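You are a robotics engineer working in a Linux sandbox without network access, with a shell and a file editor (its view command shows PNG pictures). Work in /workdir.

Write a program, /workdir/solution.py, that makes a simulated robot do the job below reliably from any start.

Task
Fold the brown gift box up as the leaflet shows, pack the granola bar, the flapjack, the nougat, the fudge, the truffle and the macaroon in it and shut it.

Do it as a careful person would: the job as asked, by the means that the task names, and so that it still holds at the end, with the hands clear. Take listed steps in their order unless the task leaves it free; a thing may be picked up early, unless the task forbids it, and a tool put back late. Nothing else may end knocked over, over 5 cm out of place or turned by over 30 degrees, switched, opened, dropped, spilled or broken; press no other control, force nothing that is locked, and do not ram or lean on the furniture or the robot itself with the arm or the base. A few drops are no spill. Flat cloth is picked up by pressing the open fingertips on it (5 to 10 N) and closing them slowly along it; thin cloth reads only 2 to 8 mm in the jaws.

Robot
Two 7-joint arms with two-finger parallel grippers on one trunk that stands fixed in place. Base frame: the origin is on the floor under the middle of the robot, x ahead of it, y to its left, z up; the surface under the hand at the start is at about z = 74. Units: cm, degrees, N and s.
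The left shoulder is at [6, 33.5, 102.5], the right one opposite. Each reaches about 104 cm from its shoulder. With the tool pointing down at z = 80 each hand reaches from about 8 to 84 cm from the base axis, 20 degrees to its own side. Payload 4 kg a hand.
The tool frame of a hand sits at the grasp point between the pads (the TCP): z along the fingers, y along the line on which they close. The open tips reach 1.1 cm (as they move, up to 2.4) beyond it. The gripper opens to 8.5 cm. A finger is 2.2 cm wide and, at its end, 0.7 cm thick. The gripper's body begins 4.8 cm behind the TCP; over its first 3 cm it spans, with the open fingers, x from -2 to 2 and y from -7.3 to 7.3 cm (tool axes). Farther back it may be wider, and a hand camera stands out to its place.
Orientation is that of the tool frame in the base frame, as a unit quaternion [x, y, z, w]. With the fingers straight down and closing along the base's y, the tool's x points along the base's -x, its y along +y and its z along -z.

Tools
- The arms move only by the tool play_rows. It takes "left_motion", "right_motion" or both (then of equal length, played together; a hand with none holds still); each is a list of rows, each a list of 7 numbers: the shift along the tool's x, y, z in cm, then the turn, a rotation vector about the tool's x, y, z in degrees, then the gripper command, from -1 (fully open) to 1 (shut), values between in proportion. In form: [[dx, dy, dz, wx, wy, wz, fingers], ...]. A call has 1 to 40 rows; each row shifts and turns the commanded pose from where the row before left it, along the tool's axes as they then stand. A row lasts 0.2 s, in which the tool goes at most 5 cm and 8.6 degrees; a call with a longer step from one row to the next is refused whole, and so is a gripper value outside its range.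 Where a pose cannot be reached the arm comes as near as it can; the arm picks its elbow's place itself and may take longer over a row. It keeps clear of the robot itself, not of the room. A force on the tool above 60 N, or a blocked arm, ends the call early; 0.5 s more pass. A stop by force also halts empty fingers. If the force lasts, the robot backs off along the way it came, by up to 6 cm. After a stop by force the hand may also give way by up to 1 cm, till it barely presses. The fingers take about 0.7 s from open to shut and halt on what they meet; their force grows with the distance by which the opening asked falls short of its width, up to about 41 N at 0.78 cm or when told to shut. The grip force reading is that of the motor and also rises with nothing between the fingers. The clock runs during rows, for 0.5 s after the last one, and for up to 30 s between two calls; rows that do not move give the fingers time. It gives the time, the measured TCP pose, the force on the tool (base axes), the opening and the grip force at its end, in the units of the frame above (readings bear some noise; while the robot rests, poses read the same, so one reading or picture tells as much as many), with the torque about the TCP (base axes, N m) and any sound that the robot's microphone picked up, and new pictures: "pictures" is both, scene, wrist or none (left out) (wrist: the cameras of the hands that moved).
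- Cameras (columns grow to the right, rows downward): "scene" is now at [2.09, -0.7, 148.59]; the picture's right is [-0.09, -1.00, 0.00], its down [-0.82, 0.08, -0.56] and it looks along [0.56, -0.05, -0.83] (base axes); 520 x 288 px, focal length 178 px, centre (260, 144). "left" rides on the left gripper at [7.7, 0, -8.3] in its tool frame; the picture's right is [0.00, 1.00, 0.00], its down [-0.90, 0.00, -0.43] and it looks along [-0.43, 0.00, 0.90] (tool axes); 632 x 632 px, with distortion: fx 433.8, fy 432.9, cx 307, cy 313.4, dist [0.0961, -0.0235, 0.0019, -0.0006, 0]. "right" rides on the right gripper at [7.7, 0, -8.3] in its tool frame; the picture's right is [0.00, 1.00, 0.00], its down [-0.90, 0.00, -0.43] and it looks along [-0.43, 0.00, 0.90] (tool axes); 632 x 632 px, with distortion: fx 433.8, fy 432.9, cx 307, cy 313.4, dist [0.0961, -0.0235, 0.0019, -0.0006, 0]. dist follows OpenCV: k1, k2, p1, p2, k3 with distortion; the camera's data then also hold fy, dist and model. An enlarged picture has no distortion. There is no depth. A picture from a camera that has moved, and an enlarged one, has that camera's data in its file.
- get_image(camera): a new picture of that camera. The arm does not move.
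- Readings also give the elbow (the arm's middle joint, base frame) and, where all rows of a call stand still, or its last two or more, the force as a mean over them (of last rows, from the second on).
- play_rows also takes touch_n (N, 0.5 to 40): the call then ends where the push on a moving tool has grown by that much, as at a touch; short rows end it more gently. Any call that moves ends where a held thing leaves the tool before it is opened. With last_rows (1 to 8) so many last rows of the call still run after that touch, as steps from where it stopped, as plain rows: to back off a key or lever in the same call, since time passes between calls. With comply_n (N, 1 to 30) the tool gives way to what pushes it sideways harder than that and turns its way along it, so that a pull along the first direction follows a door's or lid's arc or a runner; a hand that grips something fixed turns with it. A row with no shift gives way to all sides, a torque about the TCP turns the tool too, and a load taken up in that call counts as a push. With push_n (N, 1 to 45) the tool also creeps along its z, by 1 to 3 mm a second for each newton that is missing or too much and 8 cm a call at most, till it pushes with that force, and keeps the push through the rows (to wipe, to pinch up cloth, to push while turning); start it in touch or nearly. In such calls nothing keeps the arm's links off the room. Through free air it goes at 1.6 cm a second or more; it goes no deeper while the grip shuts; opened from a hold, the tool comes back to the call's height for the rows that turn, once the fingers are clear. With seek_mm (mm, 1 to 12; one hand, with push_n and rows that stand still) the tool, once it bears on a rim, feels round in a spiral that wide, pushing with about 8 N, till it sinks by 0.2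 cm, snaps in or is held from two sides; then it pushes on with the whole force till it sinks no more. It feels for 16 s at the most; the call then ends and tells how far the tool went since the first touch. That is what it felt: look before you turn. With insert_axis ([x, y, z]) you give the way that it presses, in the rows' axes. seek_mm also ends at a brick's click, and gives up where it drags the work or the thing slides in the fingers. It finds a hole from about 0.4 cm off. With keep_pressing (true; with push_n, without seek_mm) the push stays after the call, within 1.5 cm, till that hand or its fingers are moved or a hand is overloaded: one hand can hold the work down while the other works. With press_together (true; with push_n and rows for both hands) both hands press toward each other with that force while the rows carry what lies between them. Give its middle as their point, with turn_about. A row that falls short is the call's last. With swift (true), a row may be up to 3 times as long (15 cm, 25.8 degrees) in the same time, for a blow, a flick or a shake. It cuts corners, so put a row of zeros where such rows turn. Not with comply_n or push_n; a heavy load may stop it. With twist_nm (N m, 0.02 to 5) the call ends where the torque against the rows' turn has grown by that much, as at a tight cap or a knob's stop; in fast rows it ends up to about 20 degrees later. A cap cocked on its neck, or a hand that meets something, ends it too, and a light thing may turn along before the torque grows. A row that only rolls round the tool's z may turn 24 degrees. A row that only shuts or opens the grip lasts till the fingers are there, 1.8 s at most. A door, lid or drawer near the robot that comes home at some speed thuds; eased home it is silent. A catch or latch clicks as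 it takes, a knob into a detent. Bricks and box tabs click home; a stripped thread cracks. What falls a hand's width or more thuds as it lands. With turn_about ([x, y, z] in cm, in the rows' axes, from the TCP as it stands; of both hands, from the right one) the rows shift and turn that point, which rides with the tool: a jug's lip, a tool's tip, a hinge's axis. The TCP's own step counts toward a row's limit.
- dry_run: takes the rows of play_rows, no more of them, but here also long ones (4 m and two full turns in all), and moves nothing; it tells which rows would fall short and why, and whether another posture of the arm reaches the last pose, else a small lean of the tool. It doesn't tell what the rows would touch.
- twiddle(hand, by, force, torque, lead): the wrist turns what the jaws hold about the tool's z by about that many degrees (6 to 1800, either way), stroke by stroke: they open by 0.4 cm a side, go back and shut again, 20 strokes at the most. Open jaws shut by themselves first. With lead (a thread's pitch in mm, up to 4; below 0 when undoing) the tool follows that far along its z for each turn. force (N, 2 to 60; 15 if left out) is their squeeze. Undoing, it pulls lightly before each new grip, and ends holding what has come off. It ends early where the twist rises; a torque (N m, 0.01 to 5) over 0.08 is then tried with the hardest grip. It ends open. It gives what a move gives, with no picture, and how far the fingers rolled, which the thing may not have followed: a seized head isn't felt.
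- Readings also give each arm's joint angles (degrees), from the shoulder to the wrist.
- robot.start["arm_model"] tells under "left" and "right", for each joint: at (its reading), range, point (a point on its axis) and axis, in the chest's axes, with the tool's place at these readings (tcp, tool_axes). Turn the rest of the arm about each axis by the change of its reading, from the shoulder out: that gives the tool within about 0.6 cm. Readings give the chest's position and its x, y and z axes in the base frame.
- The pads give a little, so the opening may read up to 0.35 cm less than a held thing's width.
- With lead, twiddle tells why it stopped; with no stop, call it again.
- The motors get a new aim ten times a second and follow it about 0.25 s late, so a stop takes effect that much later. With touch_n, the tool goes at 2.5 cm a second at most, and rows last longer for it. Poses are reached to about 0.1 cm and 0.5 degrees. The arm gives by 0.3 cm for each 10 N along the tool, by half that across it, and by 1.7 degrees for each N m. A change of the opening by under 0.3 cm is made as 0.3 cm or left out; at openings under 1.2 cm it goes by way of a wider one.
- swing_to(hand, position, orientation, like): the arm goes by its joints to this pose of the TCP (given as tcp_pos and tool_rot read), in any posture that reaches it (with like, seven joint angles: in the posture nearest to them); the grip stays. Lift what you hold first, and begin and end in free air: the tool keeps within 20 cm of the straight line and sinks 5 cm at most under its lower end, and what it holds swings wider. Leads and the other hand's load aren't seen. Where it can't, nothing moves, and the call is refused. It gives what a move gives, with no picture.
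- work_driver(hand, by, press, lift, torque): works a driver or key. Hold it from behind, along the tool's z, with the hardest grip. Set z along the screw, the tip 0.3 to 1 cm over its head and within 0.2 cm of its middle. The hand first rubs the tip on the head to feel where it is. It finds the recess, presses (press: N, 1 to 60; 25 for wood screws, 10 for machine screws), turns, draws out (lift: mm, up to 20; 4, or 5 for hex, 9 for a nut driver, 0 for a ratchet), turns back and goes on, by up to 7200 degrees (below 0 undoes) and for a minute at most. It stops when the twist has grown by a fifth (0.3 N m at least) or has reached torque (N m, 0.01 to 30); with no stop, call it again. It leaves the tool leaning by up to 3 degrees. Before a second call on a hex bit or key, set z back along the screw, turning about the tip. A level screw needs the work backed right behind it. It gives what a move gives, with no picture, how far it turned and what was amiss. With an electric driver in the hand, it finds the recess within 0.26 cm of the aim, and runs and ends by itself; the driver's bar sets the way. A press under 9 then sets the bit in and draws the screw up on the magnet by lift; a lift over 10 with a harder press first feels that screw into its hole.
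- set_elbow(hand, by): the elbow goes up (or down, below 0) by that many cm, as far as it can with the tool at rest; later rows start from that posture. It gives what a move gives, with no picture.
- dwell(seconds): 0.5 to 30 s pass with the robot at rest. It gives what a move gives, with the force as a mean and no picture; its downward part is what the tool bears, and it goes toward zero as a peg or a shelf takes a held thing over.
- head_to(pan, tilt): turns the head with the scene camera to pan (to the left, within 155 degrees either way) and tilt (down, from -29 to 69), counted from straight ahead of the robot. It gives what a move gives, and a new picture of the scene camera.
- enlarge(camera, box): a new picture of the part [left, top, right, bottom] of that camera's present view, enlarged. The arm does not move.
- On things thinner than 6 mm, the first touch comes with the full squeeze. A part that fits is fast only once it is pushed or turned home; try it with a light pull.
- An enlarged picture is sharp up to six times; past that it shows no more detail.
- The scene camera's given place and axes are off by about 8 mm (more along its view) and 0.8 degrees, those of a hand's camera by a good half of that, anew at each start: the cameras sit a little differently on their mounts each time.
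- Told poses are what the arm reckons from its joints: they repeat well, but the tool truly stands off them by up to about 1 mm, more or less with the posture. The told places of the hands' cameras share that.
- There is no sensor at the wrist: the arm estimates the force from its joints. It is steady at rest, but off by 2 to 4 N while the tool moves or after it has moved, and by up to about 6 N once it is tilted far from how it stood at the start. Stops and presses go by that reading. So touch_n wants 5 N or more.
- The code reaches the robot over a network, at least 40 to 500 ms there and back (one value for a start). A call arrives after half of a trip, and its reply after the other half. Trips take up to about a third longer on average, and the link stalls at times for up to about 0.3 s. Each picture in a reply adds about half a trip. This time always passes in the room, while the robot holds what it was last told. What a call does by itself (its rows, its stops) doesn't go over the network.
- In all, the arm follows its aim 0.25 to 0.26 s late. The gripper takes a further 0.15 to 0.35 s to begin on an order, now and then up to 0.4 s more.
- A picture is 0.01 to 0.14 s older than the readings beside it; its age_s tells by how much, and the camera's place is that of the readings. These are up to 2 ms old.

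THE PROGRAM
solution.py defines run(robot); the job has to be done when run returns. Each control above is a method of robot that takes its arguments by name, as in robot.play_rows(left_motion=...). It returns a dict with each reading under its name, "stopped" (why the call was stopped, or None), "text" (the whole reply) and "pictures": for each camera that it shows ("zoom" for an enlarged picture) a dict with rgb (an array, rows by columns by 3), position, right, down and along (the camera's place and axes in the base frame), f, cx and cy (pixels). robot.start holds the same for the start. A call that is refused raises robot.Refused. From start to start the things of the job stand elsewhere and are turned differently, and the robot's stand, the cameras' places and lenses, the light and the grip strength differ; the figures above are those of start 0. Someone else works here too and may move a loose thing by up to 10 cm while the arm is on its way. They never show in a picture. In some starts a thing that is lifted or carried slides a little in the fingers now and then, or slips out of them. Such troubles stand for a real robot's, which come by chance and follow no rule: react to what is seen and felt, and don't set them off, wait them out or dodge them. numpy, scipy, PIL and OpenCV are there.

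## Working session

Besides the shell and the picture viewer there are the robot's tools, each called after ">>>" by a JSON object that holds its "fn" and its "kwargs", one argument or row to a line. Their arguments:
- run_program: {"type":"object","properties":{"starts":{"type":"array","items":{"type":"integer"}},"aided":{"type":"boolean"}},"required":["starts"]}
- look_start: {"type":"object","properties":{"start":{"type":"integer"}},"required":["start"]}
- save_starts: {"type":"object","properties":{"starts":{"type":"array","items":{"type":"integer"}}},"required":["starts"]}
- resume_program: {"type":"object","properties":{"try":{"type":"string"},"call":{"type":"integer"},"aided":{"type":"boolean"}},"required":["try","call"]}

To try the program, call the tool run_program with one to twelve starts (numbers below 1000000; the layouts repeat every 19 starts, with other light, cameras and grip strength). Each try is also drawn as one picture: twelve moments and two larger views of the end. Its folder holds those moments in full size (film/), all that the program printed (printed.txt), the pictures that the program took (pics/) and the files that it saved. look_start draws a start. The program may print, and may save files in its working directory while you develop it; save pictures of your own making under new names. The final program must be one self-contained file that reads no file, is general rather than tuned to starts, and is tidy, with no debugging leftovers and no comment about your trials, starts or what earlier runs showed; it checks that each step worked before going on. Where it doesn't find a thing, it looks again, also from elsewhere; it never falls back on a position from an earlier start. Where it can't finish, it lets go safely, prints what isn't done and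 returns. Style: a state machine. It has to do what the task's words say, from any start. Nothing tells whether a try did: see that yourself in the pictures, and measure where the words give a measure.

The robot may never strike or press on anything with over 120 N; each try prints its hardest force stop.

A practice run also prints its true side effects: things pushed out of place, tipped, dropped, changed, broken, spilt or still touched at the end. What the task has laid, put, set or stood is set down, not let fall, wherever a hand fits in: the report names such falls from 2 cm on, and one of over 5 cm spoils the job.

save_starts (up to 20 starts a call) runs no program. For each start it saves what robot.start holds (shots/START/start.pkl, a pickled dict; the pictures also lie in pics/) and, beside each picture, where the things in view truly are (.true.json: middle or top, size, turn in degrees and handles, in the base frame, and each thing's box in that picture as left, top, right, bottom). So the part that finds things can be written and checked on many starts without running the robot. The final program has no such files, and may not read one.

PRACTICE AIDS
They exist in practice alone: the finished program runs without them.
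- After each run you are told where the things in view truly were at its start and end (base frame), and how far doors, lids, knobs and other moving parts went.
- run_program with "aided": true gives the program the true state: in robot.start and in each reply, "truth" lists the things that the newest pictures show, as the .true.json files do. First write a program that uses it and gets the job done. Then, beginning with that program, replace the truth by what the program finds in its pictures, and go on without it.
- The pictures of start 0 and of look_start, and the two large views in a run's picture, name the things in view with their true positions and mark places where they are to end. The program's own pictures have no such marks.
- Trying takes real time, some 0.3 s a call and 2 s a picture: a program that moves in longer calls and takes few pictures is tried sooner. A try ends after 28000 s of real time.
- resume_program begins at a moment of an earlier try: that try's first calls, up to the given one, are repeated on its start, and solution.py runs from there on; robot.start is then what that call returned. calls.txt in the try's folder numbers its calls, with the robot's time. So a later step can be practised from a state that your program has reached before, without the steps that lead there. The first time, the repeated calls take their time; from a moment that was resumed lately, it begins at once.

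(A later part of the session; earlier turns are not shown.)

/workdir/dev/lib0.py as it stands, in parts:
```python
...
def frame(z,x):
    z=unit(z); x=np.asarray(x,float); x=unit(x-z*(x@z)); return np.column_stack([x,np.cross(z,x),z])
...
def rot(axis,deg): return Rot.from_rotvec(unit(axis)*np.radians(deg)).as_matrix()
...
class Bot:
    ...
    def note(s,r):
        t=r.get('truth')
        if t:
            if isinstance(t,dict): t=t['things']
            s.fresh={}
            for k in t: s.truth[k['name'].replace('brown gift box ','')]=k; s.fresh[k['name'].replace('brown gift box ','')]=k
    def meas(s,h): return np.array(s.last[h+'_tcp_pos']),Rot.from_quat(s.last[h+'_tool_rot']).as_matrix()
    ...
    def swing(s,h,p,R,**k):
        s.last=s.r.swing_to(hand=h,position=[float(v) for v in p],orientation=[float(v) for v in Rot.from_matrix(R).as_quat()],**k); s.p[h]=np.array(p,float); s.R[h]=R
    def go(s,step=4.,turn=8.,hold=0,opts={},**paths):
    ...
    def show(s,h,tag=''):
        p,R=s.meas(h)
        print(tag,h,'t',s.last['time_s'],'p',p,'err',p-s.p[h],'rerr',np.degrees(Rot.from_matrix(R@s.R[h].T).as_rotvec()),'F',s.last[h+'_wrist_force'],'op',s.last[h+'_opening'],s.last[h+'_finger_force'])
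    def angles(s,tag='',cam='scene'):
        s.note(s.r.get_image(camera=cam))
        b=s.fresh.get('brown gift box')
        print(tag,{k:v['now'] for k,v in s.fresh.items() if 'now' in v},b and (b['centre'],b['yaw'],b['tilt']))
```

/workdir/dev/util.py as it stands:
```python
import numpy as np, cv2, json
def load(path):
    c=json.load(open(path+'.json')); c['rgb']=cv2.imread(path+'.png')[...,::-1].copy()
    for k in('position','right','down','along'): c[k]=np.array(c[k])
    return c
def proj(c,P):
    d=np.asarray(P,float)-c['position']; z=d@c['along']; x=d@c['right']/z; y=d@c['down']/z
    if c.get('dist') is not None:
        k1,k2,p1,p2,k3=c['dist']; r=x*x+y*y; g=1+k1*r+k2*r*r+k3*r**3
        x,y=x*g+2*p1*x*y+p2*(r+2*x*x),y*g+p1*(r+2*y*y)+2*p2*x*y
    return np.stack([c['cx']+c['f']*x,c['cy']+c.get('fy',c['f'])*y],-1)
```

View /workdir/tmp/a.png

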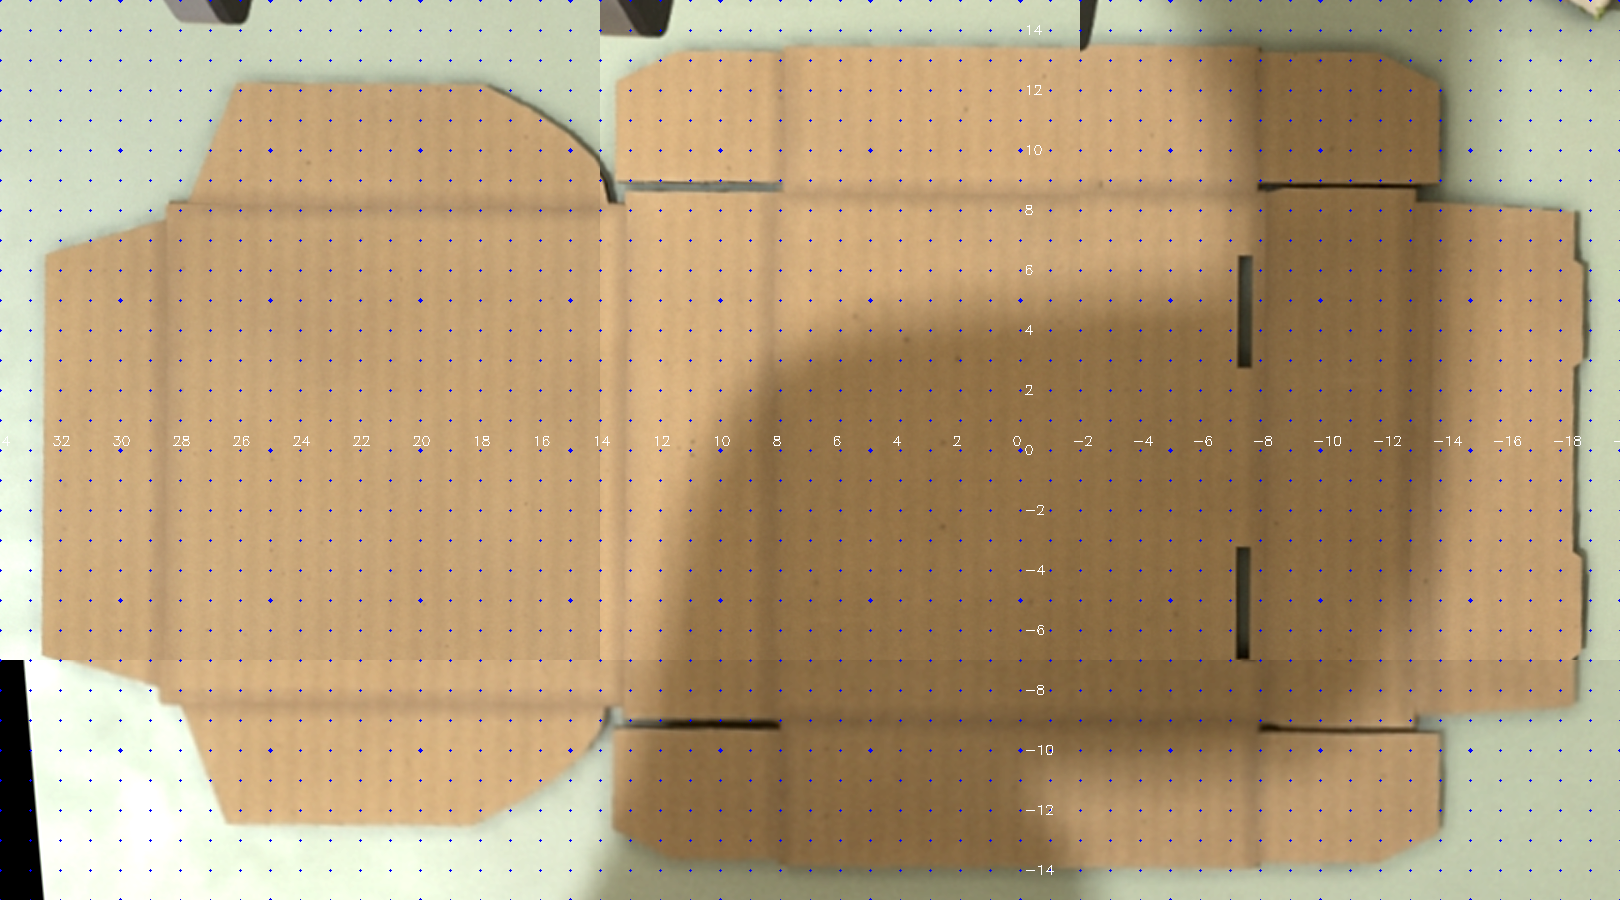

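```bash
cd /workdir; cat > dev/e2.py <<'EOF'
def px(c,P):
    d=np.asarray(P,float)-c['position']; z=d@c['along']
    return np.array([c['cx']+c['f']*(d@c['right'])/z,c['cy']+c['f']*(d@c['down'])/z])
def run(robot):
    b=Bot(robot)
    D=frame(-Z,-X)
    b.go(left=[([45,22,108],D)],right=[([45,-35,108],D)])
    r=robot.head_to(pan=0,tilt=45); c=r['pictures']['scene']
    p=c['position']+c['along']*64+np.array([0,-8,0])
    L=frame(c['right'],c['along'])
    b.swing('left',p,L); b.show('left'); print(b.last['text'])
    for g in (8.5,5,2.5,0):
        b.go(left=[(None,None,g)],hold=3); b.show('left')
        r=robot.enlarge(camera='scene',box=[210,116,310,172]); print('POSE',r.get('left_tcp_pos'),b.last['left_tcp_pos'],b.last['left_tool_rot'])
    for a in (90,-90):
        try:
            b.swing('left',p,L@rot(Z,a)); b.show('left');break
        except robot.Refused as e: print(e)
    robot.enlarge(camera='scene',box=[210,116,310,172]); print('POSE',b.last['left_tcp_pos'],b.last['left_tool_rot'])
EOF
cat dev/lib0.py dev/e2.py > solution.py
```

```text
(no output)
```

>>> {"fn": "run_program", "kwargs": {
  "starts": [3],
  "aided": true
}}

```text
start 3: the program ran to its end; ended at 23 s after 13 calls; force stops 0; side effects: none; picture: runs/005_start3/film.png
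truly, at the start (base frame, cm): brown gift box middle [40.7, 1.6, 74.1], turned 12.0 degrees; granola bar middle [67.7, 3.7, 74.8], turned -18.0 degrees; brown gift box inside top [40.6, 1.7, 74.3], turned 12.0 degrees; flapjack middle [60.5, -1.9, 74.9], turned 47.0 degrees; nougat middle [55.9, 21.2, 75.0], turned 107.0 degrees; fudge middle [59.7, 11.0, 75.0], turned -165.0 degrees; truffle middle [61.1, -9.6, 75.1], turned -59.0 degrees; macaroon middle [64.2, -16.8, 75.1], turned 28.0 degrees; brown gift box inner wall middle [44.1, -14.1, 74.1], turned to 0.0 degrees (shut 90.0, open 0.0); brown gift box wall top middle [43.5, -11.5, 74.1], turned to -0.0 degrees (shut 90.0, open 0.0); brown gift box front wall middle [42.9, -8.8, 74.1], turned to -0.0 degrees (shut 90.0, open 0.0); brown gift box right front ear middle [53.8, -6.6, 74.1], turned to -0.0 degrees (shut 90.0, open 0.0); brown gift box right lid wing middle [46.0, 24.2, 74.1], turned to 0.0 degrees (shut 90.0, open 0.0); brown gift box right back ear middle [49.2, 14.2, 74.1], turned to 0.0 degrees (shut 90.0, open 0.0); brown gift box left front ear middle [32.2, -11.3, 74.1], turned to -0.0 degrees (shut 90.0, open 0.0); brown gift box lid middle [36.2, 21.7, 74.1], turned to 0.0 degrees (shut 90.0, open 0.0)
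truly, at the end (base frame, cm): brown gift box middle [40.7, 1.6, 74.1], turned 12.0 degrees; granola bar middle [67.7, 3.7, 74.8], turned -18.0 degrees; brown gift box inside top [40.6, 1.7, 74.3], turned 12.0 degrees; flapjack middle [60.5, -1.9, 74.9], turned 47.0 degrees; nougat middle [55.9, 21.2, 75.0], turned 107.0 degrees; fudge middle [59.7, 11.0, 75.0], turned -165.0 degrees; truffle middle [61.1, -9.6, 75.1], turned -59.0 degrees; macaroon middle [64.2, -16.8, 75.1], turned 28.0 degrees; brown gift box right front ear middle [53.8, -6.6, 74.1], turned to -0.0 degrees (shut 90.0, open 0.0); brown gift box front wall middle [42.9, -8.8, 74.1], turned to -0.0 degrees (shut 90.0, open 0.0); brown gift box wall top middle [43.5, -11.5, 74.1], turned to -0.0 degrees (shut 90.0, open 0.0); brown gift box inner wall middle [44.1, -14.1, 74.1], turned to 0.0 degrees (shut 90.0, open 0.0); brown gift box right side middle [51.5, 3.9, 74.1], turned to 0.0 degrees (shut 90.0, open 0.0); brown gift box left front ear middle [32.2, -11.3, 74.1], turned to -0.0 degrees (shut 90.0, open 0.0); brown gift box left side middle [29.9, -0.8, 74.1], turned to 0.0 degrees (shut 90.0, open 0.0); brown gift box right back ear middle [49.2, 14.2, 74.1], turned to 0.0 degrees (shut 90.0, open 0.0)
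truly, parts that move: brown gift box inner wall turns from 90 (shut) to 0 (open) degrees: 0 at the start, 0 to 0 on the way, 0 at the end; brown gift box wall top turns from 90 (shut) to 0 (open) degrees: -0 at the start, -0 to -0 on the way, -0 at the end; brown gift box front wall turns from 90 (shut) to 0 (open) degrees: -0 at the start, -0 to -0 on the way, -0 at the end; brown gift box right front ear turns from 90 (shut) to 0 (open) degrees: -0 at the start, -0 to -0 on the way, -0 at the end; brown gift box right lid wing turns from 90 (shut) to 0 (open) degrees: 0 at the start, 0 to 0 on the way, 0 at the end; brown gift box right back ear turns from 90 (shut) to 0 (open) degrees: 0 at the start, 0 to 0 on the way, 0 at the end; brown gift box left front ear turns from 90 (shut) to 0 (open) degrees: -0 at the start, -0 to -0 on the way, -0 at the end; brown gift box lid turns from 90 (shut) to 0 (open) degrees: 0 at the start, 0 to 0 on the way, 0 at the end
   stopped: stopped in row 4 (right hand): the arm was blocked; the commanded pose is now the measured one
 left t 10.0 p [ 48.56  -7.82 104.95] err [0.   0.06 0.02] rerr [ 0.22 -0.24 -0.02] F [1.5, 0.2, 1.7] op 8.53 0.0
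time_s: 10.0
left_tcp_pos: [48.56, -7.82, 104.95]
left_tool_rot: [0.655, 0.27, -0.268, 0.653]
left_wrist_force: [1.5, 0.2, 1.7]
left_moment: [0.14, -0.27, 0.0]
left_opening: 8.53
left_finger_force: 0.0
left_joint angles: [-13.9, 52.9, -42.0, 107.6, -88.6, 54.8, 21.3]
left_elbow: [38.19, 41.71, 128.19]
right_tcp_pos: [47.69, -27.29, 103.99]
right_tool_rot: [-0.002, 1.0, -0.001, 0.002]
right_wrist_force: [0.8, 0.7, -1.6]
right_moment: [0.02, 0.4, 0.05]
right_opening: 8.53
right_finger_force: 0.0
right_joint angles: [-30.3, 25.4, -57.2, 87.4, 21.8, 78.8, 151.6]
right_elbow: [20.7, -42.6, 140.69]
the right upper arm leant on something, up to 8 N
chest position: [-0.0, 0.04, 102.47]
chest axes: [[1.0, 0.0, 0.0], [0.0, 1.0, -0.0003], [0.0, 0.0003, 1.0]]
head pan, tilt: [0.1, 45.0]
stops so far: 1
 left t 11.4 p [ 48.55  -7.87 104.95] err [-0.01  0.01  0.02] rerr [ 0.16  0.27 -0.17] F [1.1, 0.4, 1.0] op 8.53 0.0
POSE None [48.55, -7.87, 104.95] [0.654, 0.272, -0.272, 0.652]
 left t 13.4 p [ 48.54  -7.84 104.95] err [-0.02  0.04  0.02] rerr [ 0.16  0.27 -0.17] F [1.2, 0.5, 1.0] op 5.05 0.0
POSE None [48.54, -7.84, 104.95] [0.654, 0.272, -0.272, 0.652]
 left t 15.4 p [ 48.53  -7.81 104.96] err [-0.03  0.07  0.03] rerr [ 0.04  0.19 -0.03] F [1.0, 0.5, 1.0] op 2.52 0.0
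POSE None [48.53, -7.81, 104.96] [0.653, 0.272, -0.271, 0.653]
 left t 17.4 p [ 48.52  -7.89 104.96] err [-0.04 -0.01  0.03] rerr [ 0.04  0.19 -0.03] F [0.9, 0.6, 1.2] op 0.0 29.6
POSE None [48.52, -7.89, 104.96] [0.653, 0.272, -0.271, 0.653]
 left t 22.6 p [ 48.52  -7.81 104.94] err [-0.04  0.07  0.01] rerr [ 0.01 -0.04 -0.1 ] F [0.9, 3.2, 1.0] op 0.0 29.4
POSE [48.52, -7.81, 104.94] [0.653, -0.271, 0.271, 0.653]
```

```bash
cd /workdir; ls runs/005*/pics/*zoom.png; python3 -c "
import sys,glob; sys.path.insert(0,'dev')
from util import *
from scipy.spatial.transform import Rotation as Rot
S=24; out=[]
fs=sorted(glob.glob('runs/005*/pics/*zoom.png'))
for i,f in enumerate(fs):
    c=load(f[:-4])
    R=Rot.from_quat([0.654, 0.272, -0.272, 0.652]).as_matrix()
    v,u=np.mgrid[0:20*S,0:22*S]
    P=np.stack([0*u,v/S-10,u/S-18],-1)@R.T+[48.53,-7.84,104.95]
    m=proj(c,P).astype(np.float32)-0.5
    im=cv2.remap(c['rgb'],m[...,0],m[...,1],cv2.INTER_CUBIC)
    im=(255*(im/255)**0.6).astype(np.uint8)
    for z in range(-18,5):
        for y in range(-10,11): cv2.circle(im,((z+18)*S,(y+10)*S),2 if z%5==0 and y%5==0 else 1,(255,0,0) if z==0 or y==0 else (0,0,255),-1)
    out.append(im)
out.append(out[0]*0)
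cv2.imwrite('tmp/a.png',np.vstack([np.hstack(out[:3]),np.hstack(out[3:])])[...,::-1])
"
```

```text
runs/005_start3/pics/006_zoom.png
runs/005_start3/pics/008_zoom.png
runs/005_start3/pics/011_zoom.png
runs/005_start3/pics/013_zoom.png
runs/005_start3/pics/016_zoom.png
```

View /workdir/tmp/a.png

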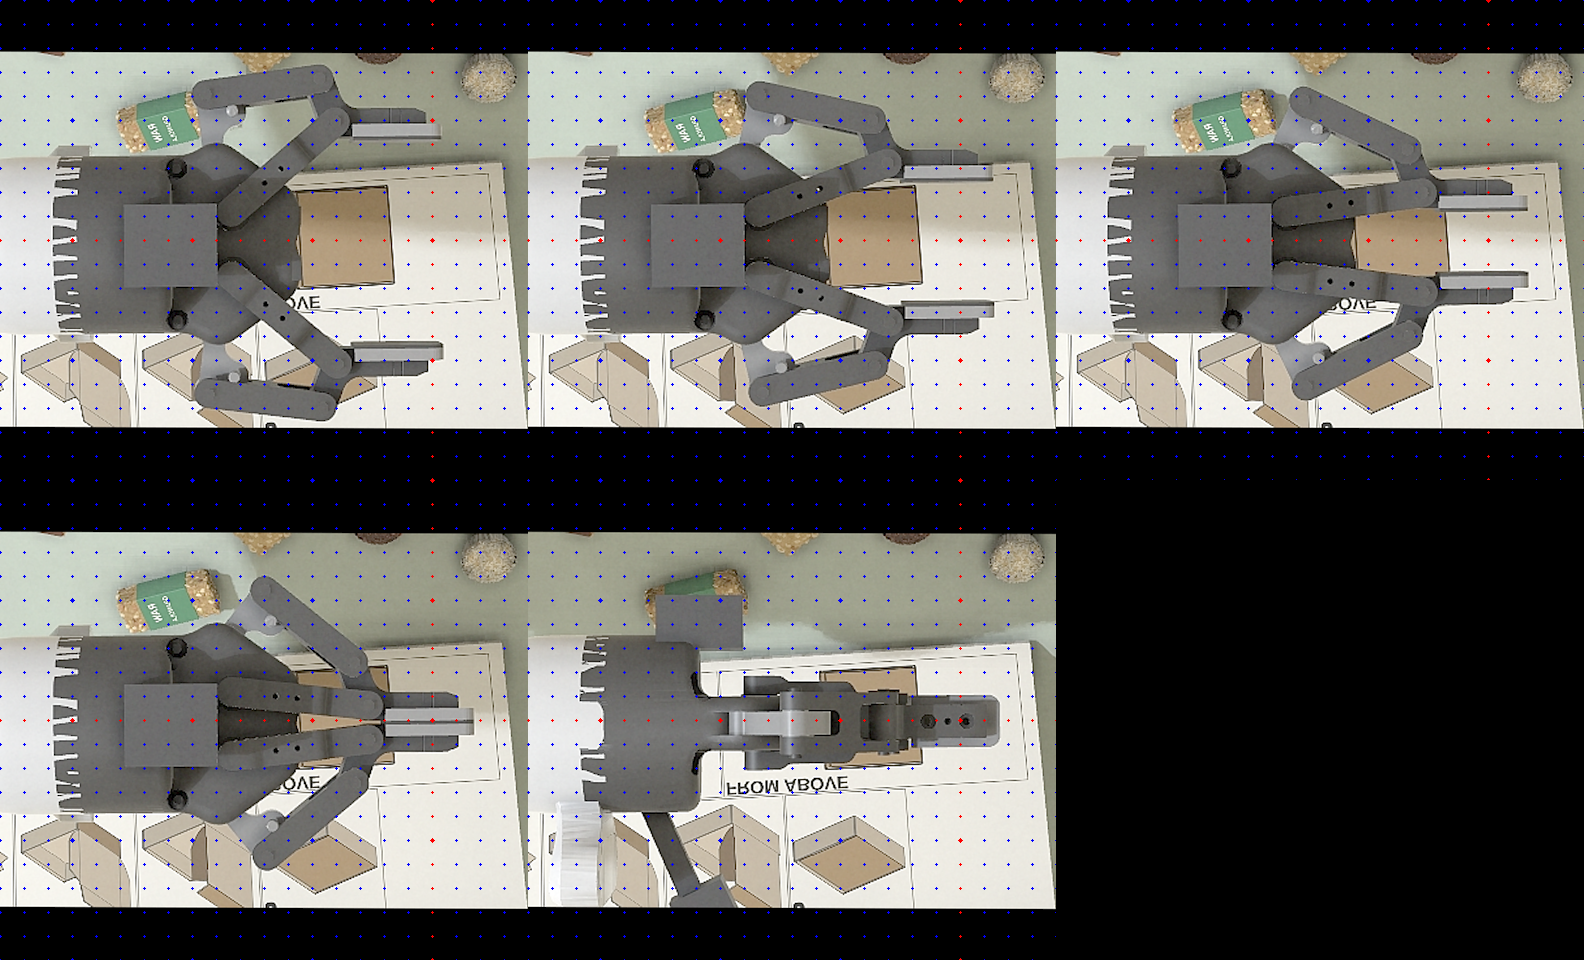

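```bash
cd /workdir
cat >> dev/lib0.py <<'EOF'
def tipz(g): return float(np.interp(g,[0,1,2.5,4,5,6,7,8,8.5],[2.4,2.4,2.35,2.22,2.07,1.87,1.62,1.29,1.1]))
class Box:
    def __init__(s,c,yaw): s.c=np.array([c[0],c[1],74.]); s.R=rot(Z,yaw)
    def P(s,x,y,z): return s.c+s.R@np.array([x,y,z])
    def pose(s,pt,R,g,off=(0,0,0)):
        Rw=s.R@R
        return (s.P(*pt)-Rw@(np.array(off,float)+[0,0,tipz(g)]),Rw,g)
D=frame(-Z,-X)
def ang(b): 
    k=b.fresh.get('brown gift box')
    return ' '.join(f"{''.join(w[0] for w in n.split())}={v['now']:.0f}" for n,v in b.fresh.items() if 'now' in v and abs(v['now'])>0.4)+(f" box {k['centre']} {k['yaw']} {k['tilt']}" if k else '')
def rep(b,B,h,tag=''):
    p,R=b.meas(h); t=B.R.T@(p+R[:,2]*tipz(b.g[h])-B.c)
    print(tag,'t',b.last['time_s'],'tip',t,'err',p-b.p[h],'FL',b.last['left_wrist_force'],'FR',b.last['right_wrist_force'],'op',b.last[h+'_opening'],ang(b))
EOF
cat > dev/e3.py <<'EOF'
def run(robot):
    b=Bot(robot); B=Box([39.9,-2.78],1.6)
    RL=rot(X,-30)@D; RR=D
    b.go(left=[B.pose((-2,6,4),RL,0)],right=[B.pose((15.3,-2,4),RR,0)],hold=2)
    b.angles(cam='right')
    b.go(left=[B.pose((-2,6,1.2),RL,0)],right=[B.pose((15.3,-2,0.5),RR,0)],hold=2); rep(b,B,'right')
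    for z in (0.2,0.1,0,-0.1,-0.2,0.05):
        b.go(right=[B.pose((15.3,-2,z),RR,0)],hold=2); rep(b,B,'right',z)
    for z in (0.7,0.5,0.4,0.3):
        b.go(left=[B.pose((-2,6,z),RL,0)],hold=2); rep(b,B,'left',z)
    for x in (13.7,13.5,13.4,13.3):
        b.go(right=[B.pose((x,-2,0.05),RR,0,(1.1,0,0))],hold=2); rep(b,B,'right',x)
    a0=-1
    for a in (5,10,20,30,45,60,75,90):
        w=[]
        for t in np.linspace(a0,a,4)[1:]:
            r=4.65-0.3*t/90
            w.append(B.pose((8.65+r*np.cos(np.radians(t)),-2,0.14+r*np.sin(np.radians(t))),RR,0,(1.1,0,0)))
        b.go(right=w,hold=2); rep(b,B,'right',a); a0=a
    b.go(right=[B.pose((12,-2,10),RR,0)],hold=2); rep(b,B,'right')
    b.angles(cam='right')
    b.note(robot.dwell(seconds=10)); b.angles(cam='right')
EOF
cat dev/lib0.py dev/e3.py > solution.py
```

```text
(no output)
```

>>> {"fn": "run_program", "kwargs": {
  "starts": [9],
  "aided": true
}}

```text
start 9: the program ran to its end; ended at 55 s after 29 calls; force stops 0; side effects: gift box is still touched; picture: runs/006_start9/film.png
truly, at the start (base frame, cm): brown gift box middle [39.9, -2.8, 74.1], turned 2.0 degrees; granola bar middle [65.5, 21.9, 74.8], turned 134.0 degrees; brown gift box inside top [39.9, -2.6, 74.3], turned 2.0 degrees; flapjack middle [58.9, 7.9, 74.9], turned 7.0 degrees; nougat middle [57.1, -19.9, 75.0], turned 150.0 degrees; fudge middle [67.4, -6.0, 75.0], turned 7.0 degrees; truffle middle [64.5, -23.3, 75.1], turned 149.0 degrees; macaroon middle [60.0, -6.2, 75.1], turned 59.0 degrees; brown gift box back wall middle [39.6, 7.8, 74.1], turned to -0.0 degrees (shut 90.0, open 0.0); brown gift box lid middle [39.3, 17.8, 74.1], turned to 0.0 degrees (shut 90.0, open 0.0); brown gift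 box right lid wing middle [49.3, 18.4, 74.1], turned to 0.0 degrees (shut 90.0, open 0.0); brown gift box right back ear middle [50.6, 8.0, 74.1], turned to 0.0 degrees (shut 90.0, open 0.0); brown gift box inner wall middle [40.3, -18.8, 74.1], turned to 0.0 degrees (shut 90.0, open 0.0); brown gift box wall top middle [40.3, -16.1, 74.1], turned to -0.0 degrees (shut 90.0, open 0.0); brown gift box lid flap middle [39.0, 27.4, 74.1], turned to 0.0 degrees (shut 90.0, open 0.0); brown gift box left lid wing middle [29.2, 17.9, 74.1], turned to 0.0 degrees (shut 90.0, open 0.0)
truly, at the end (base frame, cm): brown gift box middle [39.8, -2.8, 74.1], turned 1.0 degrees; granola bar middle [65.5, 21.9, 74.8], turned 134.0 degrees; brown gift box inside top [39.8, -2.6, 74.3], turned 1.0 degrees; flapjack middle [58.9, 7.9, 74.9], turned 7.0 degrees; nougat middle [57.1, -19.9, 75.0], turned 150.0 degrees; fudge middle [67.4, -6.0, 75.0], turned 7.0 degrees; truffle middle [64.5, -23.3, 75.1], turned 149.0 degrees; macaroon middle [60.0, -6.2, 75.1], turned 59.0 degrees; brown gift box back wall middle [39.6, 7.8, 74.1], turned to 0.0 degrees (shut 90.0, open 0.0); brown gift box left back ear middle [28.5, 7.5, 74.2], turned to 0.0 degrees (shut 90.0, open 0.0); brown gift box left side middle [28.7, -3.1, 74.2], turned to 0.0 degrees (shut 90.0, open 0.0); brown gift box right side middle [50.9, -2.5, 74.2], turned to 0.8 degrees (shut 90.0, open 0.0); brown gift box right back ear middle [50.6, 8.0, 74.2], turned to 0.0 degrees (shut 90.0, open 0.0); brown gift box lid middle [39.3, 17.8, 74.1], turned to -0.0 degrees (shut 90.0, open 0.0); brown gift box right front ear middle [51.1, -13.3, 74.2], turned to -0.0 degrees (shut 90.0, open 0.0); brown gift box left lid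 wing middle [29.3, 17.9, 74.2], turned to 0.0 degrees (shut 90.0, open 0.0)
truly, parts that move: brown gift box back wall turns from 90 (shut) to 0 (open) degrees: -0 at the start, -0 to -0 on the way, 0 at the end; brown gift box lid turns from 90 (shut) to 0 (open) degrees: 0 at the start, 0 to 0 on the way, -0 at the end; brown gift box right lid wing turns from 90 (shut) to 0 (open) degrees: 0 at the start, 0 to 0 on the way, 0 at the end; brown gift box right back ear turns from 90 (shut) to 0 (open) degrees: 0 at the start, 0 to 0 on the way, 0 at the end; brown gift box inner wall turns from 90 (shut) to 0 (open) degrees: 0 at the start, 0 to 0 on the way, 0 at the end; brown gift box wall top turns from 90 (shut) to 0 (open) degrees: -0 at the start, -0 to -0 on the way, -0 at the end; brown gift box lid flap turns from 90 (shut) to 0 (open) degrees: 0 at the start, 0 to 0 on the way, 0 at the end; brown gift box left lid wing turns from 90 (shut) to 0 (open) degrees: 0 at the start, 0 to 0 on the way, 0 at the end
0.6] op 0.0  box [39.9, -2.8, 74.1] 2.0 0
0.4 t 18.6 tip [-1.91  5.98  0.47] err [ 0.08 -0.01  0.07] FL [0.6, 0.7, 0.8] FR [-0.7, -0.6, -0.7] op 0.0  box [39.9, -2.8, 74.1] 2.0 0
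0.3 t 20.1 tip [-1.91  5.98  0.45] err [ 0.08 -0.01  0.15] FL [0.4, 1.0, 3.4] FR [-0.7, -0.6, -0.6] op 0.0  box [39.9, -2.8, 74.1] 2.0 0
13.7 t 21.6 tip [14.76 -2.03  0.13] err [-0.04 -0.03  0.08] FL [0.3, 1.0, 3.4] FR [-1.1, -0.3, -0.3] op 0.0  box [39.9, -2.8, 74.1] 2.0 0
13.5 t 23.1 tip [14.56 -2.05  0.05] err [-0.04 -0.05  0.  ] FL [0.3, 1.0, 3.3] FR [-0.8, -0.6, 0.0] op 0.0  box [39.9, -2.8, 74.1] 2.0 0
13.4 t 24.6 tip [14.53 -2.06  0.07] err [ 0.03 -0.06  0.02] FL [0.3, 1.0, 3.4] FR [-0.1, -0.3, 0.0] op 0.0  box [39.9, -2.8, 74.1] 2.0 0
13.3 t 26.1 tip [14.49 -2.08  0.08] err [ 0.08 -0.07  0.03] FL [0.0, 1.1, 3.6] FR [1.5, -1.3, -0.2] op 0.0  box [39.8, -2.8, 74.1] 2.0 0
5 t 28.0 tip [14.37 -1.99  0.61] err [0.   0.01 0.07] FL [-0.1, 1.1, 3.6] FR [-2.2, -0.6, -0.1] op 0.0 rs=1 box [39.8, -2.8, 74.1] 1.0 0
10 t 29.9 tip [14.22 -2.05  0.96] err [-0.08 -0.05  0.02] FL [-0.2, 1.1, 3.5] FR [-2.4, -0.3, -0.5] op 0.0 rs=1 box [39.8, -2.8, 74.1] 1.0 0
20 t 31.8 tip [14.09 -2.    1.77] err [ 0.03 -0.    0.06] FL [-0.1, 1.1, 3.6] FR [-1.7, 0.1, -0.4] op 0.0 rs=1 box [39.8, -2.8, 74.1] 1.0 0
30 t 33.7 tip [13.66 -2.03  2.49] err [-0.03 -0.03  0.07] FL [-0.2, 1.1, 3.6] FR [-0.8, -0.9, -0.4] op 0.0 rs=1 box [39.8, -2.8, 74.1] 1.0 0
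45 t 35.6 tip [12.9  -2.01  3.4 ] err [-0.03 -0.01  0.08] FL [-0.2, 0.9, 3.5] FR [-0.2, 0.1, 1.0] op 0.0 rs=1 box [39.8, -2.8, 74.1] 1.0 0
60 t 37.5 tip [11.91 -2.03  4.07] err [-0.07 -0.04  0.08] FL [-0.1, 1.0, 3.6] FR [1.0, -0.4, -0.1] op 0.0 rs=1 box [39.8, -2.8, 74.1] 1.0 0
75 t 39.4 tip [10.86 -2.03  4.41] err [-0.03 -0.03  0.02] FL [-0.1, 0.9, 3.5] FR [1.0, 0.4, -0.1] op 0.0 rs=1 box [39.8, -2.8, 74.1] 1.0 0
90 t 41.4 tip [ 9.76 -2.01  4.53] err [ 0.01 -0.01  0.04] FL [0.0, 0.9, 3.4] FR [0.2, 0.2, -0.1] op 0.0 rs=1 box [39.8, -2.8, 74.1] 1.0 0
 t 43.0 tip [11.97 -2.   10.04] err [-0.03  0.    0.04] FL [0.0, 1.0, 3.5] FR [-0.2, -0.1, -1.4] op 0.0 rs=1 box [39.8, -2.8, 74.1] 1.0 0
 {'back wall': 0.0, 'left back ear': 0.0, 'left side': 0.0, 'right side': 0.8, 'right back ear': 0.0, 'lid': -0.0, 'right front ear': -0.0, 'left lid wing': 0.0} ([39.8, -2.8, 74.1], 1.0, 0)
 {'back wall': 0.0, 'left back ear': 0.0, 'left side': 0.0, 'right side': 0.8, 'right back ear': 0.0, 'lid': -0.0, 'right front ear': -0.0, 'left lid wing': 0.0} ([39.8, -2.8, 74.1], 1.0, 0)
```

```bash
cd /workdir; head -18 $(ls -d runs/* | tail -1)/printed.txt
```

```text
 {'back wall': -0.0, 'right side': 0.0, 'left back ear': 0.0, 'right front ear': -0.0, 'left side': 0.0, 'right back ear': 0.0, 'lid': 0.0, 'left lid wing': 0.0} ([39.9, -2.8, 74.1], 2.0, 0)
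 t 5.1 tip [15.24 -2.01  0.55] err [-0.06 -0.01  0.05] FL [0.9, 1.0, -0.7] FR [-1.0, -1.6, -2.0] op 0.0  box [39.9, -2.8, 74.1] 2.0 0
0.2 t 6.6 tip [15.24 -2.02  0.24] err [-0.06 -0.02  0.04] FL [1.0, 1.1, -0.7] FR [-1.0, -1.7, -1.1] op 0.0  box [39.9, -2.8, 74.1] 2.0 0
0.1 t 8.1 tip [15.23 -2.01  0.15] err [-0.07 -0.01  0.05] FL [1.0, 1.2, -0.7] FR [-1.0, -1.6, -1.2] op 0.0  box [39.9, -2.8, 74.1] 2.0 0
0 t 9.6 tip [15.25 -2.01  0.05] err [-0.05 -0.01  0.05] FL [1.0, 1.1, -0.7] FR [-1.0, -1.3, -1.2] op 0.0  box [39.9, -2.8, 74.1] 2.0 0
-0.1 t 11.1 tip [15.25 -2.   -0.05] err [-0.06  0.    0.05] FL [0.9, 1.2, -0.7] FR [-0.8, -1.0, -0.9] op 0.0  box [39.9, -2.8, 74.1] 2.0 0
-0.2 t 12.6 tip [15.28 -1.98 -0.07] err [-0.03  0.02  0.13] FL [1.0, 1.1, -0.7] FR [-0.3, -0.8, 0.9] op 0.0  box [39.9, -2.8, 74.1] 2.0 0
0.05 t 14.1 tip [15.25 -2.    0.1 ] err [-0.05  0.    0.05] FL [1.1, 1.2, -0.7] FR [-0.6, -0.6, -0.7] op 0.0  box [39.9, -2.8, 74.1] 2.0 0
0.7 t 15.6 tip [-1.96  5.98  0.67] err [ 0.03 -0.01 -0.03] FL [-0.3, 0.3, -1.7] FR [-0.7, -0.6, -0.7] op 0.0  box [39.9, -2.8, 74.1] 2.0 0
0.5 t 17.1 tip [-1.91  5.98  0.5 ] err [ 0.08 -0.01  0.  ] FL [1.0, 0.8, -1.2] FR [-0.7, -0.6, -0.6] op 0.0  box [39.9, -2.8, 74.1] 2.0 0
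0.4 t 18.6 tip [-1.91  5.98  0.47] err [ 0.08 -0.01  0.07] FL [0.6, 0.7, 0.8] FR [-0.7, -0.6, -0.7] op 0.0  box [39.9, -2.8, 74.1] 2.0 0
0.3 t 20.1 tip [-1.91  5.98  0.45] err [ 0.08 -0.01  0.15] FL [0.4, 1.0, 3.4] FR [-0.7, -0.6, -0.6] op 0.0  box [39.9, -2.8, 74.1] 2.0 0
13.7 t 21.6 tip [14.76 -2.03  0.13] err [-0.04 -0.03  0.08] FL [0.3, 1.0, 3.4] FR [-1.1, -0.3, -0.3] op 0.0  box [39.9, -2.8, 74.1] 2.0 0
13.5 t 23.1 tip [14.56 -2.05  0.05] err [-0.04 -0.05  0.  ] FL [0.3, 1.0, 3.3] FR [-0.8, -0.6, 0.0] op 0.0  box [39.9, -2.8, 74.1] 2.0 0
13.4 t 24.6 tip [14.53 -2.06  0.07] err [ 0.03 -0.06  0.02] FL [0.3, 1.0, 3.4] FR [-0.1, -0.3, 0.0] op 0.0  box [39.9, -2.8, 74.1] 2.0 0
13.3 t 26.1 tip [14.49 -2.08  0.08] err [ 0.08 -0.07  0.03] FL [0.0, 1.1, 3.6] FR [1.5, -1.3, -0.2] op 0.0  box [39.8, -2.8, 74.1] 2.0 0
5 t 28.0 tip [14.37 -1.99  0.61] err [0.   0.01 0.07] FL [-0.1, 1.1, 3.6] FR [-2.2, -0.6, -0.1] op 0.0 rs=1 box [39.8, -2.8, 74.1] 1.0 0
10 t 29.9 tip [14.22 -2.05  0.96] err [-0.08 -0.05  0.02] FL [-0.2, 1.1, 3.5] FR [-2.4, -0.3, -0.5] op 0.0 rs=1 box [39.8, -2.8, 74.1] 1.0 0
```

```bash
cd /workdir; cat >> dev/lib0.py <<'EOF'
PIV={'right side':(8.65,0),'left side':(-8.65,0),'front wall':(0,-8.15),'back wall':(0,8.15)}
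FLAT={'lid':((0,12.95),(0,20.63)),'lid flap':((0,28.26),(0,30.23)),'inner wall':((0,-13.65),(0,-16.02)),'wall top':((0,-12.95),(0,-13.33)),'right lid wing':((8.2,20.63),(10.05,20.92)),'left lid wing':((-8.2,20.63),(-10.05,20.92)),
 'right front ear':((11.12,-7.84),(11.06,-10.76)),'left front ear':((-11.12,-7.84),(-11.06,-10.76)),'right back ear':((11.12,7.8),(11.04,10.51)),'left back ear':((-11.12,7.8),(-11.04,10.51))}
def truebox(b):
    k=b.fresh['brown gift box']; A=[(0,0)]; W=[k['centre'][:2]]
    for n,v in b.fresh.items():
        if n in PIV: A.append(PIV[n]); W.append(v['pivot'][:2])
        if n in FLAT and v['centre'][2]<74.5 and v['pivot'][2]<74.5: A+=FLAT[n]; W+=[v['pivot'][:2],v['centre'][:2]]
    A=np.array(A)@[1,1j]; W=np.array(W)@[1,1j]
    r=((W-W.mean())*np.conj(A-A.mean())).sum()+33*np.exp(1j*np.radians(k['yaw'])); r/=abs(r); c=W.mean()-r*A.mean()
    return Box([c.real,c.imag],np.degrees(np.angle(r)))
def cs(a): return np.cos(np.radians(a)),np.sin(np.radians(a))
EOF
cat > dev/e4.py <<'EOF'
def run(robot):
    t0=time.time()
    b=Bot(robot); B=Box([39.9,-2.78],1.6)
    RL=rot(X,-40)@D; RR=D
    b.go(left=[B.pose((-5,-2,4),RL,0)],right=[B.pose((15.3,-2,4),RR,0)],hold=2)
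    b.angles(cam='right')
    b.go(left=[B.pose((-5,-2,1.2),RL,0)],right=[B.pose((15.3,-2,0.5),RR,0)]); 
    b.go(left=[B.pose((-5,-2,0.1),RL,0)],step=0.3,hold=2); rep(b,B,'left')
    for name,R,g,off,z0,dx in (('narrow',D,0,(1.1,0,0),-0.2,0.25),('narrow',D,0,(1.1,0,0),-0.2,0.45),
            ('inner',rot(Y,6)@rot(Z,-90)@D,4,(0,-2,0),-0.15,0.25),('inner',rot(Y,6)@rot(Z,-90)@D,4,(0,-2,0),-0.15,0.45)):
        B=truebox(b); print(name,dx,(R@np.array(off,float)))
        if (R@np.array(off,float))[0]<0 and name=='inner': off=-np.array(off)
        b.go(right=[B.pose((14,-2,3),R,g,off),B.pose((14,-2,0.6),R,g,off)])
        b.go(right=[B.pose((14,-2,z0),R,g,off),B.pose((13.5-dx,-2,z0),R,g,off)],step=0.3,hold=2); rep(b,B,'right')
        for t in (2,5,10,20,30):
            r=4.85-dx-0.3*t/90; c,s=cs(t)
            b.go(right=[B.pose((8.65+r*c,-2,z0+0.05+r*s),R,g,off)],step=0.3); rep(b,B,'right',t)
            if t>=10 and b.fresh['right side']['now']<3: break
        b.go(right=[B.pose((15,-2,3),R,g,off),B.pose((15,-2,6),R,g,off)],hold=2); rep(b,B,'right','off')
    print(time.time()-t0)
EOF
cat dev/lib0.py dev/e4.py > solution.py; cat > dev/pr <<'EOF'
#!/bin/bash
cat $(ls -d /workdir/runs/* | tail -1)/printed.txt
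EOF
chmod +x dev/pr
```

```text
(no output)
```

>>> {"fn": "run_program", "kwargs": {
  "starts": [9],
  "aided": true
}}

```text
start 9: the program ran to its end; ended at 57 s after 35 calls; force stops 0; side effects: gift box is still touched; picture: runs/007_start9/film.png
truly, at the start (base frame, cm): brown gift box middle [39.9, -2.8, 74.1], turned 2.0 degrees; granola bar middle [65.5, 21.9, 74.8], turned 134.0 degrees; brown gift box inside top [39.9, -2.6, 74.3], turned 2.0 degrees; flapjack middle [58.9, 7.9, 74.9], turned 7.0 degrees; nougat middle [57.1, -19.9, 75.0], turned 150.0 degrees; fudge middle [67.4, -6.0, 75.0], turned 7.0 degrees; truffle middle [64.5, -23.3, 75.1], turned 149.0 degrees; macaroon middle [60.0, -6.2, 75.1], turned 59.0 degrees; brown gift box back wall middle [39.6, 7.8, 74.1], turned to -0.0 degrees (shut 90.0, open 0.0); brown gift box lid middle [39.3, 17.8, 74.1], turned to 0.0 degrees (shut 90.0, open 0.0); brown gift box right lid wing middle [49.3, 18.4, 74.1], turned to 0.0 degrees (shut 90.0, open 0.0); brown gift box right back ear middle [50.6, 8.0, 74.1], turned to 0.0 degrees (shut 90.0, open 0.0); brown gift box inner wall middle [40.3, -18.8, 74.1], turned to 0.0 degrees (shut 90.0, open 0.0); brown gift box wall top middle [40.3, -16.1, 74.1], turned to -0.0 degrees (shut 90.0, open 0.0); brown gift box lid flap middle [39.0, 27.4, 74.1], turned to 0.0 degrees (shut 90.0, open 0.0); brown gift box left lid wing middle [29.2, 17.9, 74.1], turned to 0.0 degrees (shut 90.0, open 0.0)
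truly, at the end (base frame, cm): brown gift box middle [39.6, -2.9, 74.1], turned 1.0 degrees; granola bar middle [65.5, 21.9, 74.8], turned 134.0 degrees; brown gift box inside top [39.6, -2.7, 74.3], turned 1.0 degrees; flapjack middle [58.9, 7.9, 74.9], turned 7.0 degrees; nougat middle [57.1, -19.9, 75.0], turned 150.0 degrees; fudge middle [67.4, -6.0, 75.0], turned 7.0 degrees; truffle middle [64.5, -23.3, 75.1], turned 149.0 degrees; macaroon middle [60.0, -6.2, 75.1], turned 59.0 degrees; brown gift box left side middle [28.5, -3.1, 74.2], turned to 1.4 degrees (shut 90.0, open 0.0); brown gift box right side middle [50.7, -2.7, 74.4], turned to 5.4 degrees (shut 90.0, open 0.0); brown gift box front wall middle [39.8, -13.5, 74.2], turned to 0.3 degrees (shut 90.0, open 0.0); brown gift box right front ear middle [50.8, -13.5, 74.4], turned to -0.2 degrees (shut 90.0, open 0.0); brown gift box back wall middle [39.5, 7.7, 74.2], turned to 0.3 degrees (shut 90.0, open 0.0); brown gift box left front ear middle [28.7, -13.8, 74.2], turned to 0.0 degrees (shut 90.0, open 0.0); brown gift box left back ear middle [28.4, 7.5, 74.2], turned to 0.3 degrees (shut 90.0, open 0.0); brown gift box wall top middle [39.8, -16.2, 74.2], turned to -0.0 degrees (shut 90.0, open 0.0)
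truly, parts that move: brown gift box back wall turns from 90 (shut) to 0 (open) degrees: -0 at the start, -0 to 0.5 on the way, 0.3 at the end; brown gift box lid turns from 90 (shut) to 0 (open) degrees: 0 at the start, 0 to 0 on the way, 0 at the end; brown gift box right lid wing turns from 90 (shut) to 0 (open) degrees: 0 at the start, 0 to 0 on the way, 0 at the end; brown gift box right back ear turns from 90 (shut) to 0 (open) degrees: 0 at the start, -0.1 to 0 on the way, -0.1 at the end; brown gift box inner wall turns from 90 (shut) to 0 (open) degrees: 0 at the start, 0 to 0 on the way, 0 at the end; brown gift box wall top turns from 90 (shut) to 0 (open) degrees: -0 at the start, -0 to -0 on the way, -0 at the end; brown gift box lid flap turns from 90 (shut) to 0 (open) degrees: 0 at the start, 0 to 0 on the way, 0 at the end; brown gift box left lid wing turns from 90 (shut) to 0 (open) degrees: 0 at the start, 0 to 0 on the way, 0 at the end
1.4, 10.2] FR [5.5, -1.2, -3.7] op 0.0 rs=12 ls=1 box [39.6, -3.0, 74.3] 1.0 1
30 t 28.2 tip [13.93 -2.19  2.02] err [ 0.43 -0.19  0.02] FL [-4.7, 0.5, 12.2] FR [7.1, -1.4, -3.2] op 0.0 rs=18 ls=2 bw=0 box [39.5, -3.0, 74.4] 1.0 2
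off t 29.9 tip [16.05 -1.97  6.03] err [-0.04  0.02  0.03] FL [-3.1, 1.7, 8.6] FR [-1.9, -0.7, -0.3] op 0.0 ls=1 rs=3 box [39.6, -2.9, 74.1] 1.0 0
inner 0.25 [-1.99 -0.    0.21]
 t 35.9 tip [11.4  -1.97  0.2 ] err [0.13 0.03 0.14] FL [-3.1, 1.6, 8.4] FR [2.6, -0.9, 3.1] op 4.12 rs=3 ls=1 box [39.6, -2.9, 74.1] 1.0 0
2 t 37.0 tip [11.37 -1.97  0.23] err [ 0.11  0.03 -0.04] FL [-3.1, 1.5, 8.5] FR [4.1, -0.2, 0.2] op 4.12 rs=3 ls=1 box [39.6, -2.9, 74.1] 1.0 0
5 t 38.1 tip [11.36 -1.96  0.48] err [ 0.12  0.04 -0.03] FL [-3.0, 1.5, 8.5] FR [4.2, -0.1, -0.6] op 4.12 rs=6 ls=1 box [39.6, -2.9, 74.1] 1.0 0
10 t 39.4 tip [11.33 -1.98  0.83] err [ 0.16  0.02 -0.07] FL [-3.1, 1.6, 8.7] FR [4.3, 0.0, -0.9] op 4.12 rs=10 ls=1 box [39.6, -2.9, 74.1] 1.0 0
20 t 40.9 tip [11.2  -1.99  1.56] err [ 0.27  0.01 -0.1 ] FL [-3.1, 0.1, 7.3] FR [5.0, -0.1, -1.3] op 4.16 rs=15 ls=1 box [39.6, -2.9, 74.3] 1.0 1
30 t 42.4 tip [10.51 -2.02  2.29] err [-0.05 -0.02 -0.07] FL [-2.7, 2.2, 8.1] FR [0.1, 0.1, -0.8] op 4.03 rs=4 ls=1 box [39.6, -2.9, 74.1] 1.0 0
off t 44.1 tip [12.98 -1.95  6.16] err [-0.03  0.05 -0.05] FL [-2.8, 2.1, 8.1] FR [0.5, -1.0, -0.3] op 4.03 ls=1 rs=4 box [39.6, -2.9, 74.1] 1.0 0
inner 0.45 [-1.99 -0.    0.21]
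 t 48.2 tip [11.34 -2.01  0.2 ] err [ 0.26 -0.01  0.14] FL [-2.7, 2.2, 8.2] FR [4.2, -1.1, 1.4] op 4.16 rs=4 ls=1 box [39.6, -2.9, 74.1] 1.0 0
2 t 49.3 tip [11.32 -2.01  0.25] err [ 0.25 -0.01 -0.01] FL [-2.8, 2.1, 8.1] FR [5.3, -0.5, -1.2] op 4.16 rs=4 ls=1 box [39.6, -2.9, 74.1] 1.0 0
5 t 50.4 tip [11.3  -2.02  0.49] err [ 0.25 -0.02  0.  ] FL [-2.8, 2.0, 8.0] FR [5.1, -0.5, -1.5] op 4.16 rs=7 ls=1 box [39.6, -2.9, 74.1] 1.0 0
10 t 51.7 tip [11.22 -2.07  0.76] err [ 0.25 -0.07 -0.11] FL [-2.9, 1.9, 8.1] FR [4.9, -2.0, -2.3] op 4.16 rs=10 ls=1 box [39.6, -2.9, 74.1] 1.0 0
20 t 53.2 tip [11.1  -2.06  1.47] err [ 0.35 -0.06 -0.12] FL [-3.3, 2.0, 9.4] FR [6.6, -1.9, -2.8] op 4.19 rs=16 ls=1 box [39.6, -3.0, 74.3] 1.0 1
30 t 54.7 tip [10.81 -2.16  2.19] err [ 0.41 -0.15 -0.07] FL [-4.4, 2.0, 10.3] FR [6.8, -1.9, -2.6] op 4.22 rs=22 ls=1 bw=0 box [39.5, -3.0, 74.3] 1.0 1
off t 56.4 tip [12.96 -2.    6.25] err [-0.05 -0.    0.04] FL [-3.7, 0.4, 8.7] FR [-0.5, -0.6, -2.7] op 4.03 ls=1 rs=5 box [39.6, -2.9, 74.1] 1.0 0
98.14221358299255
```

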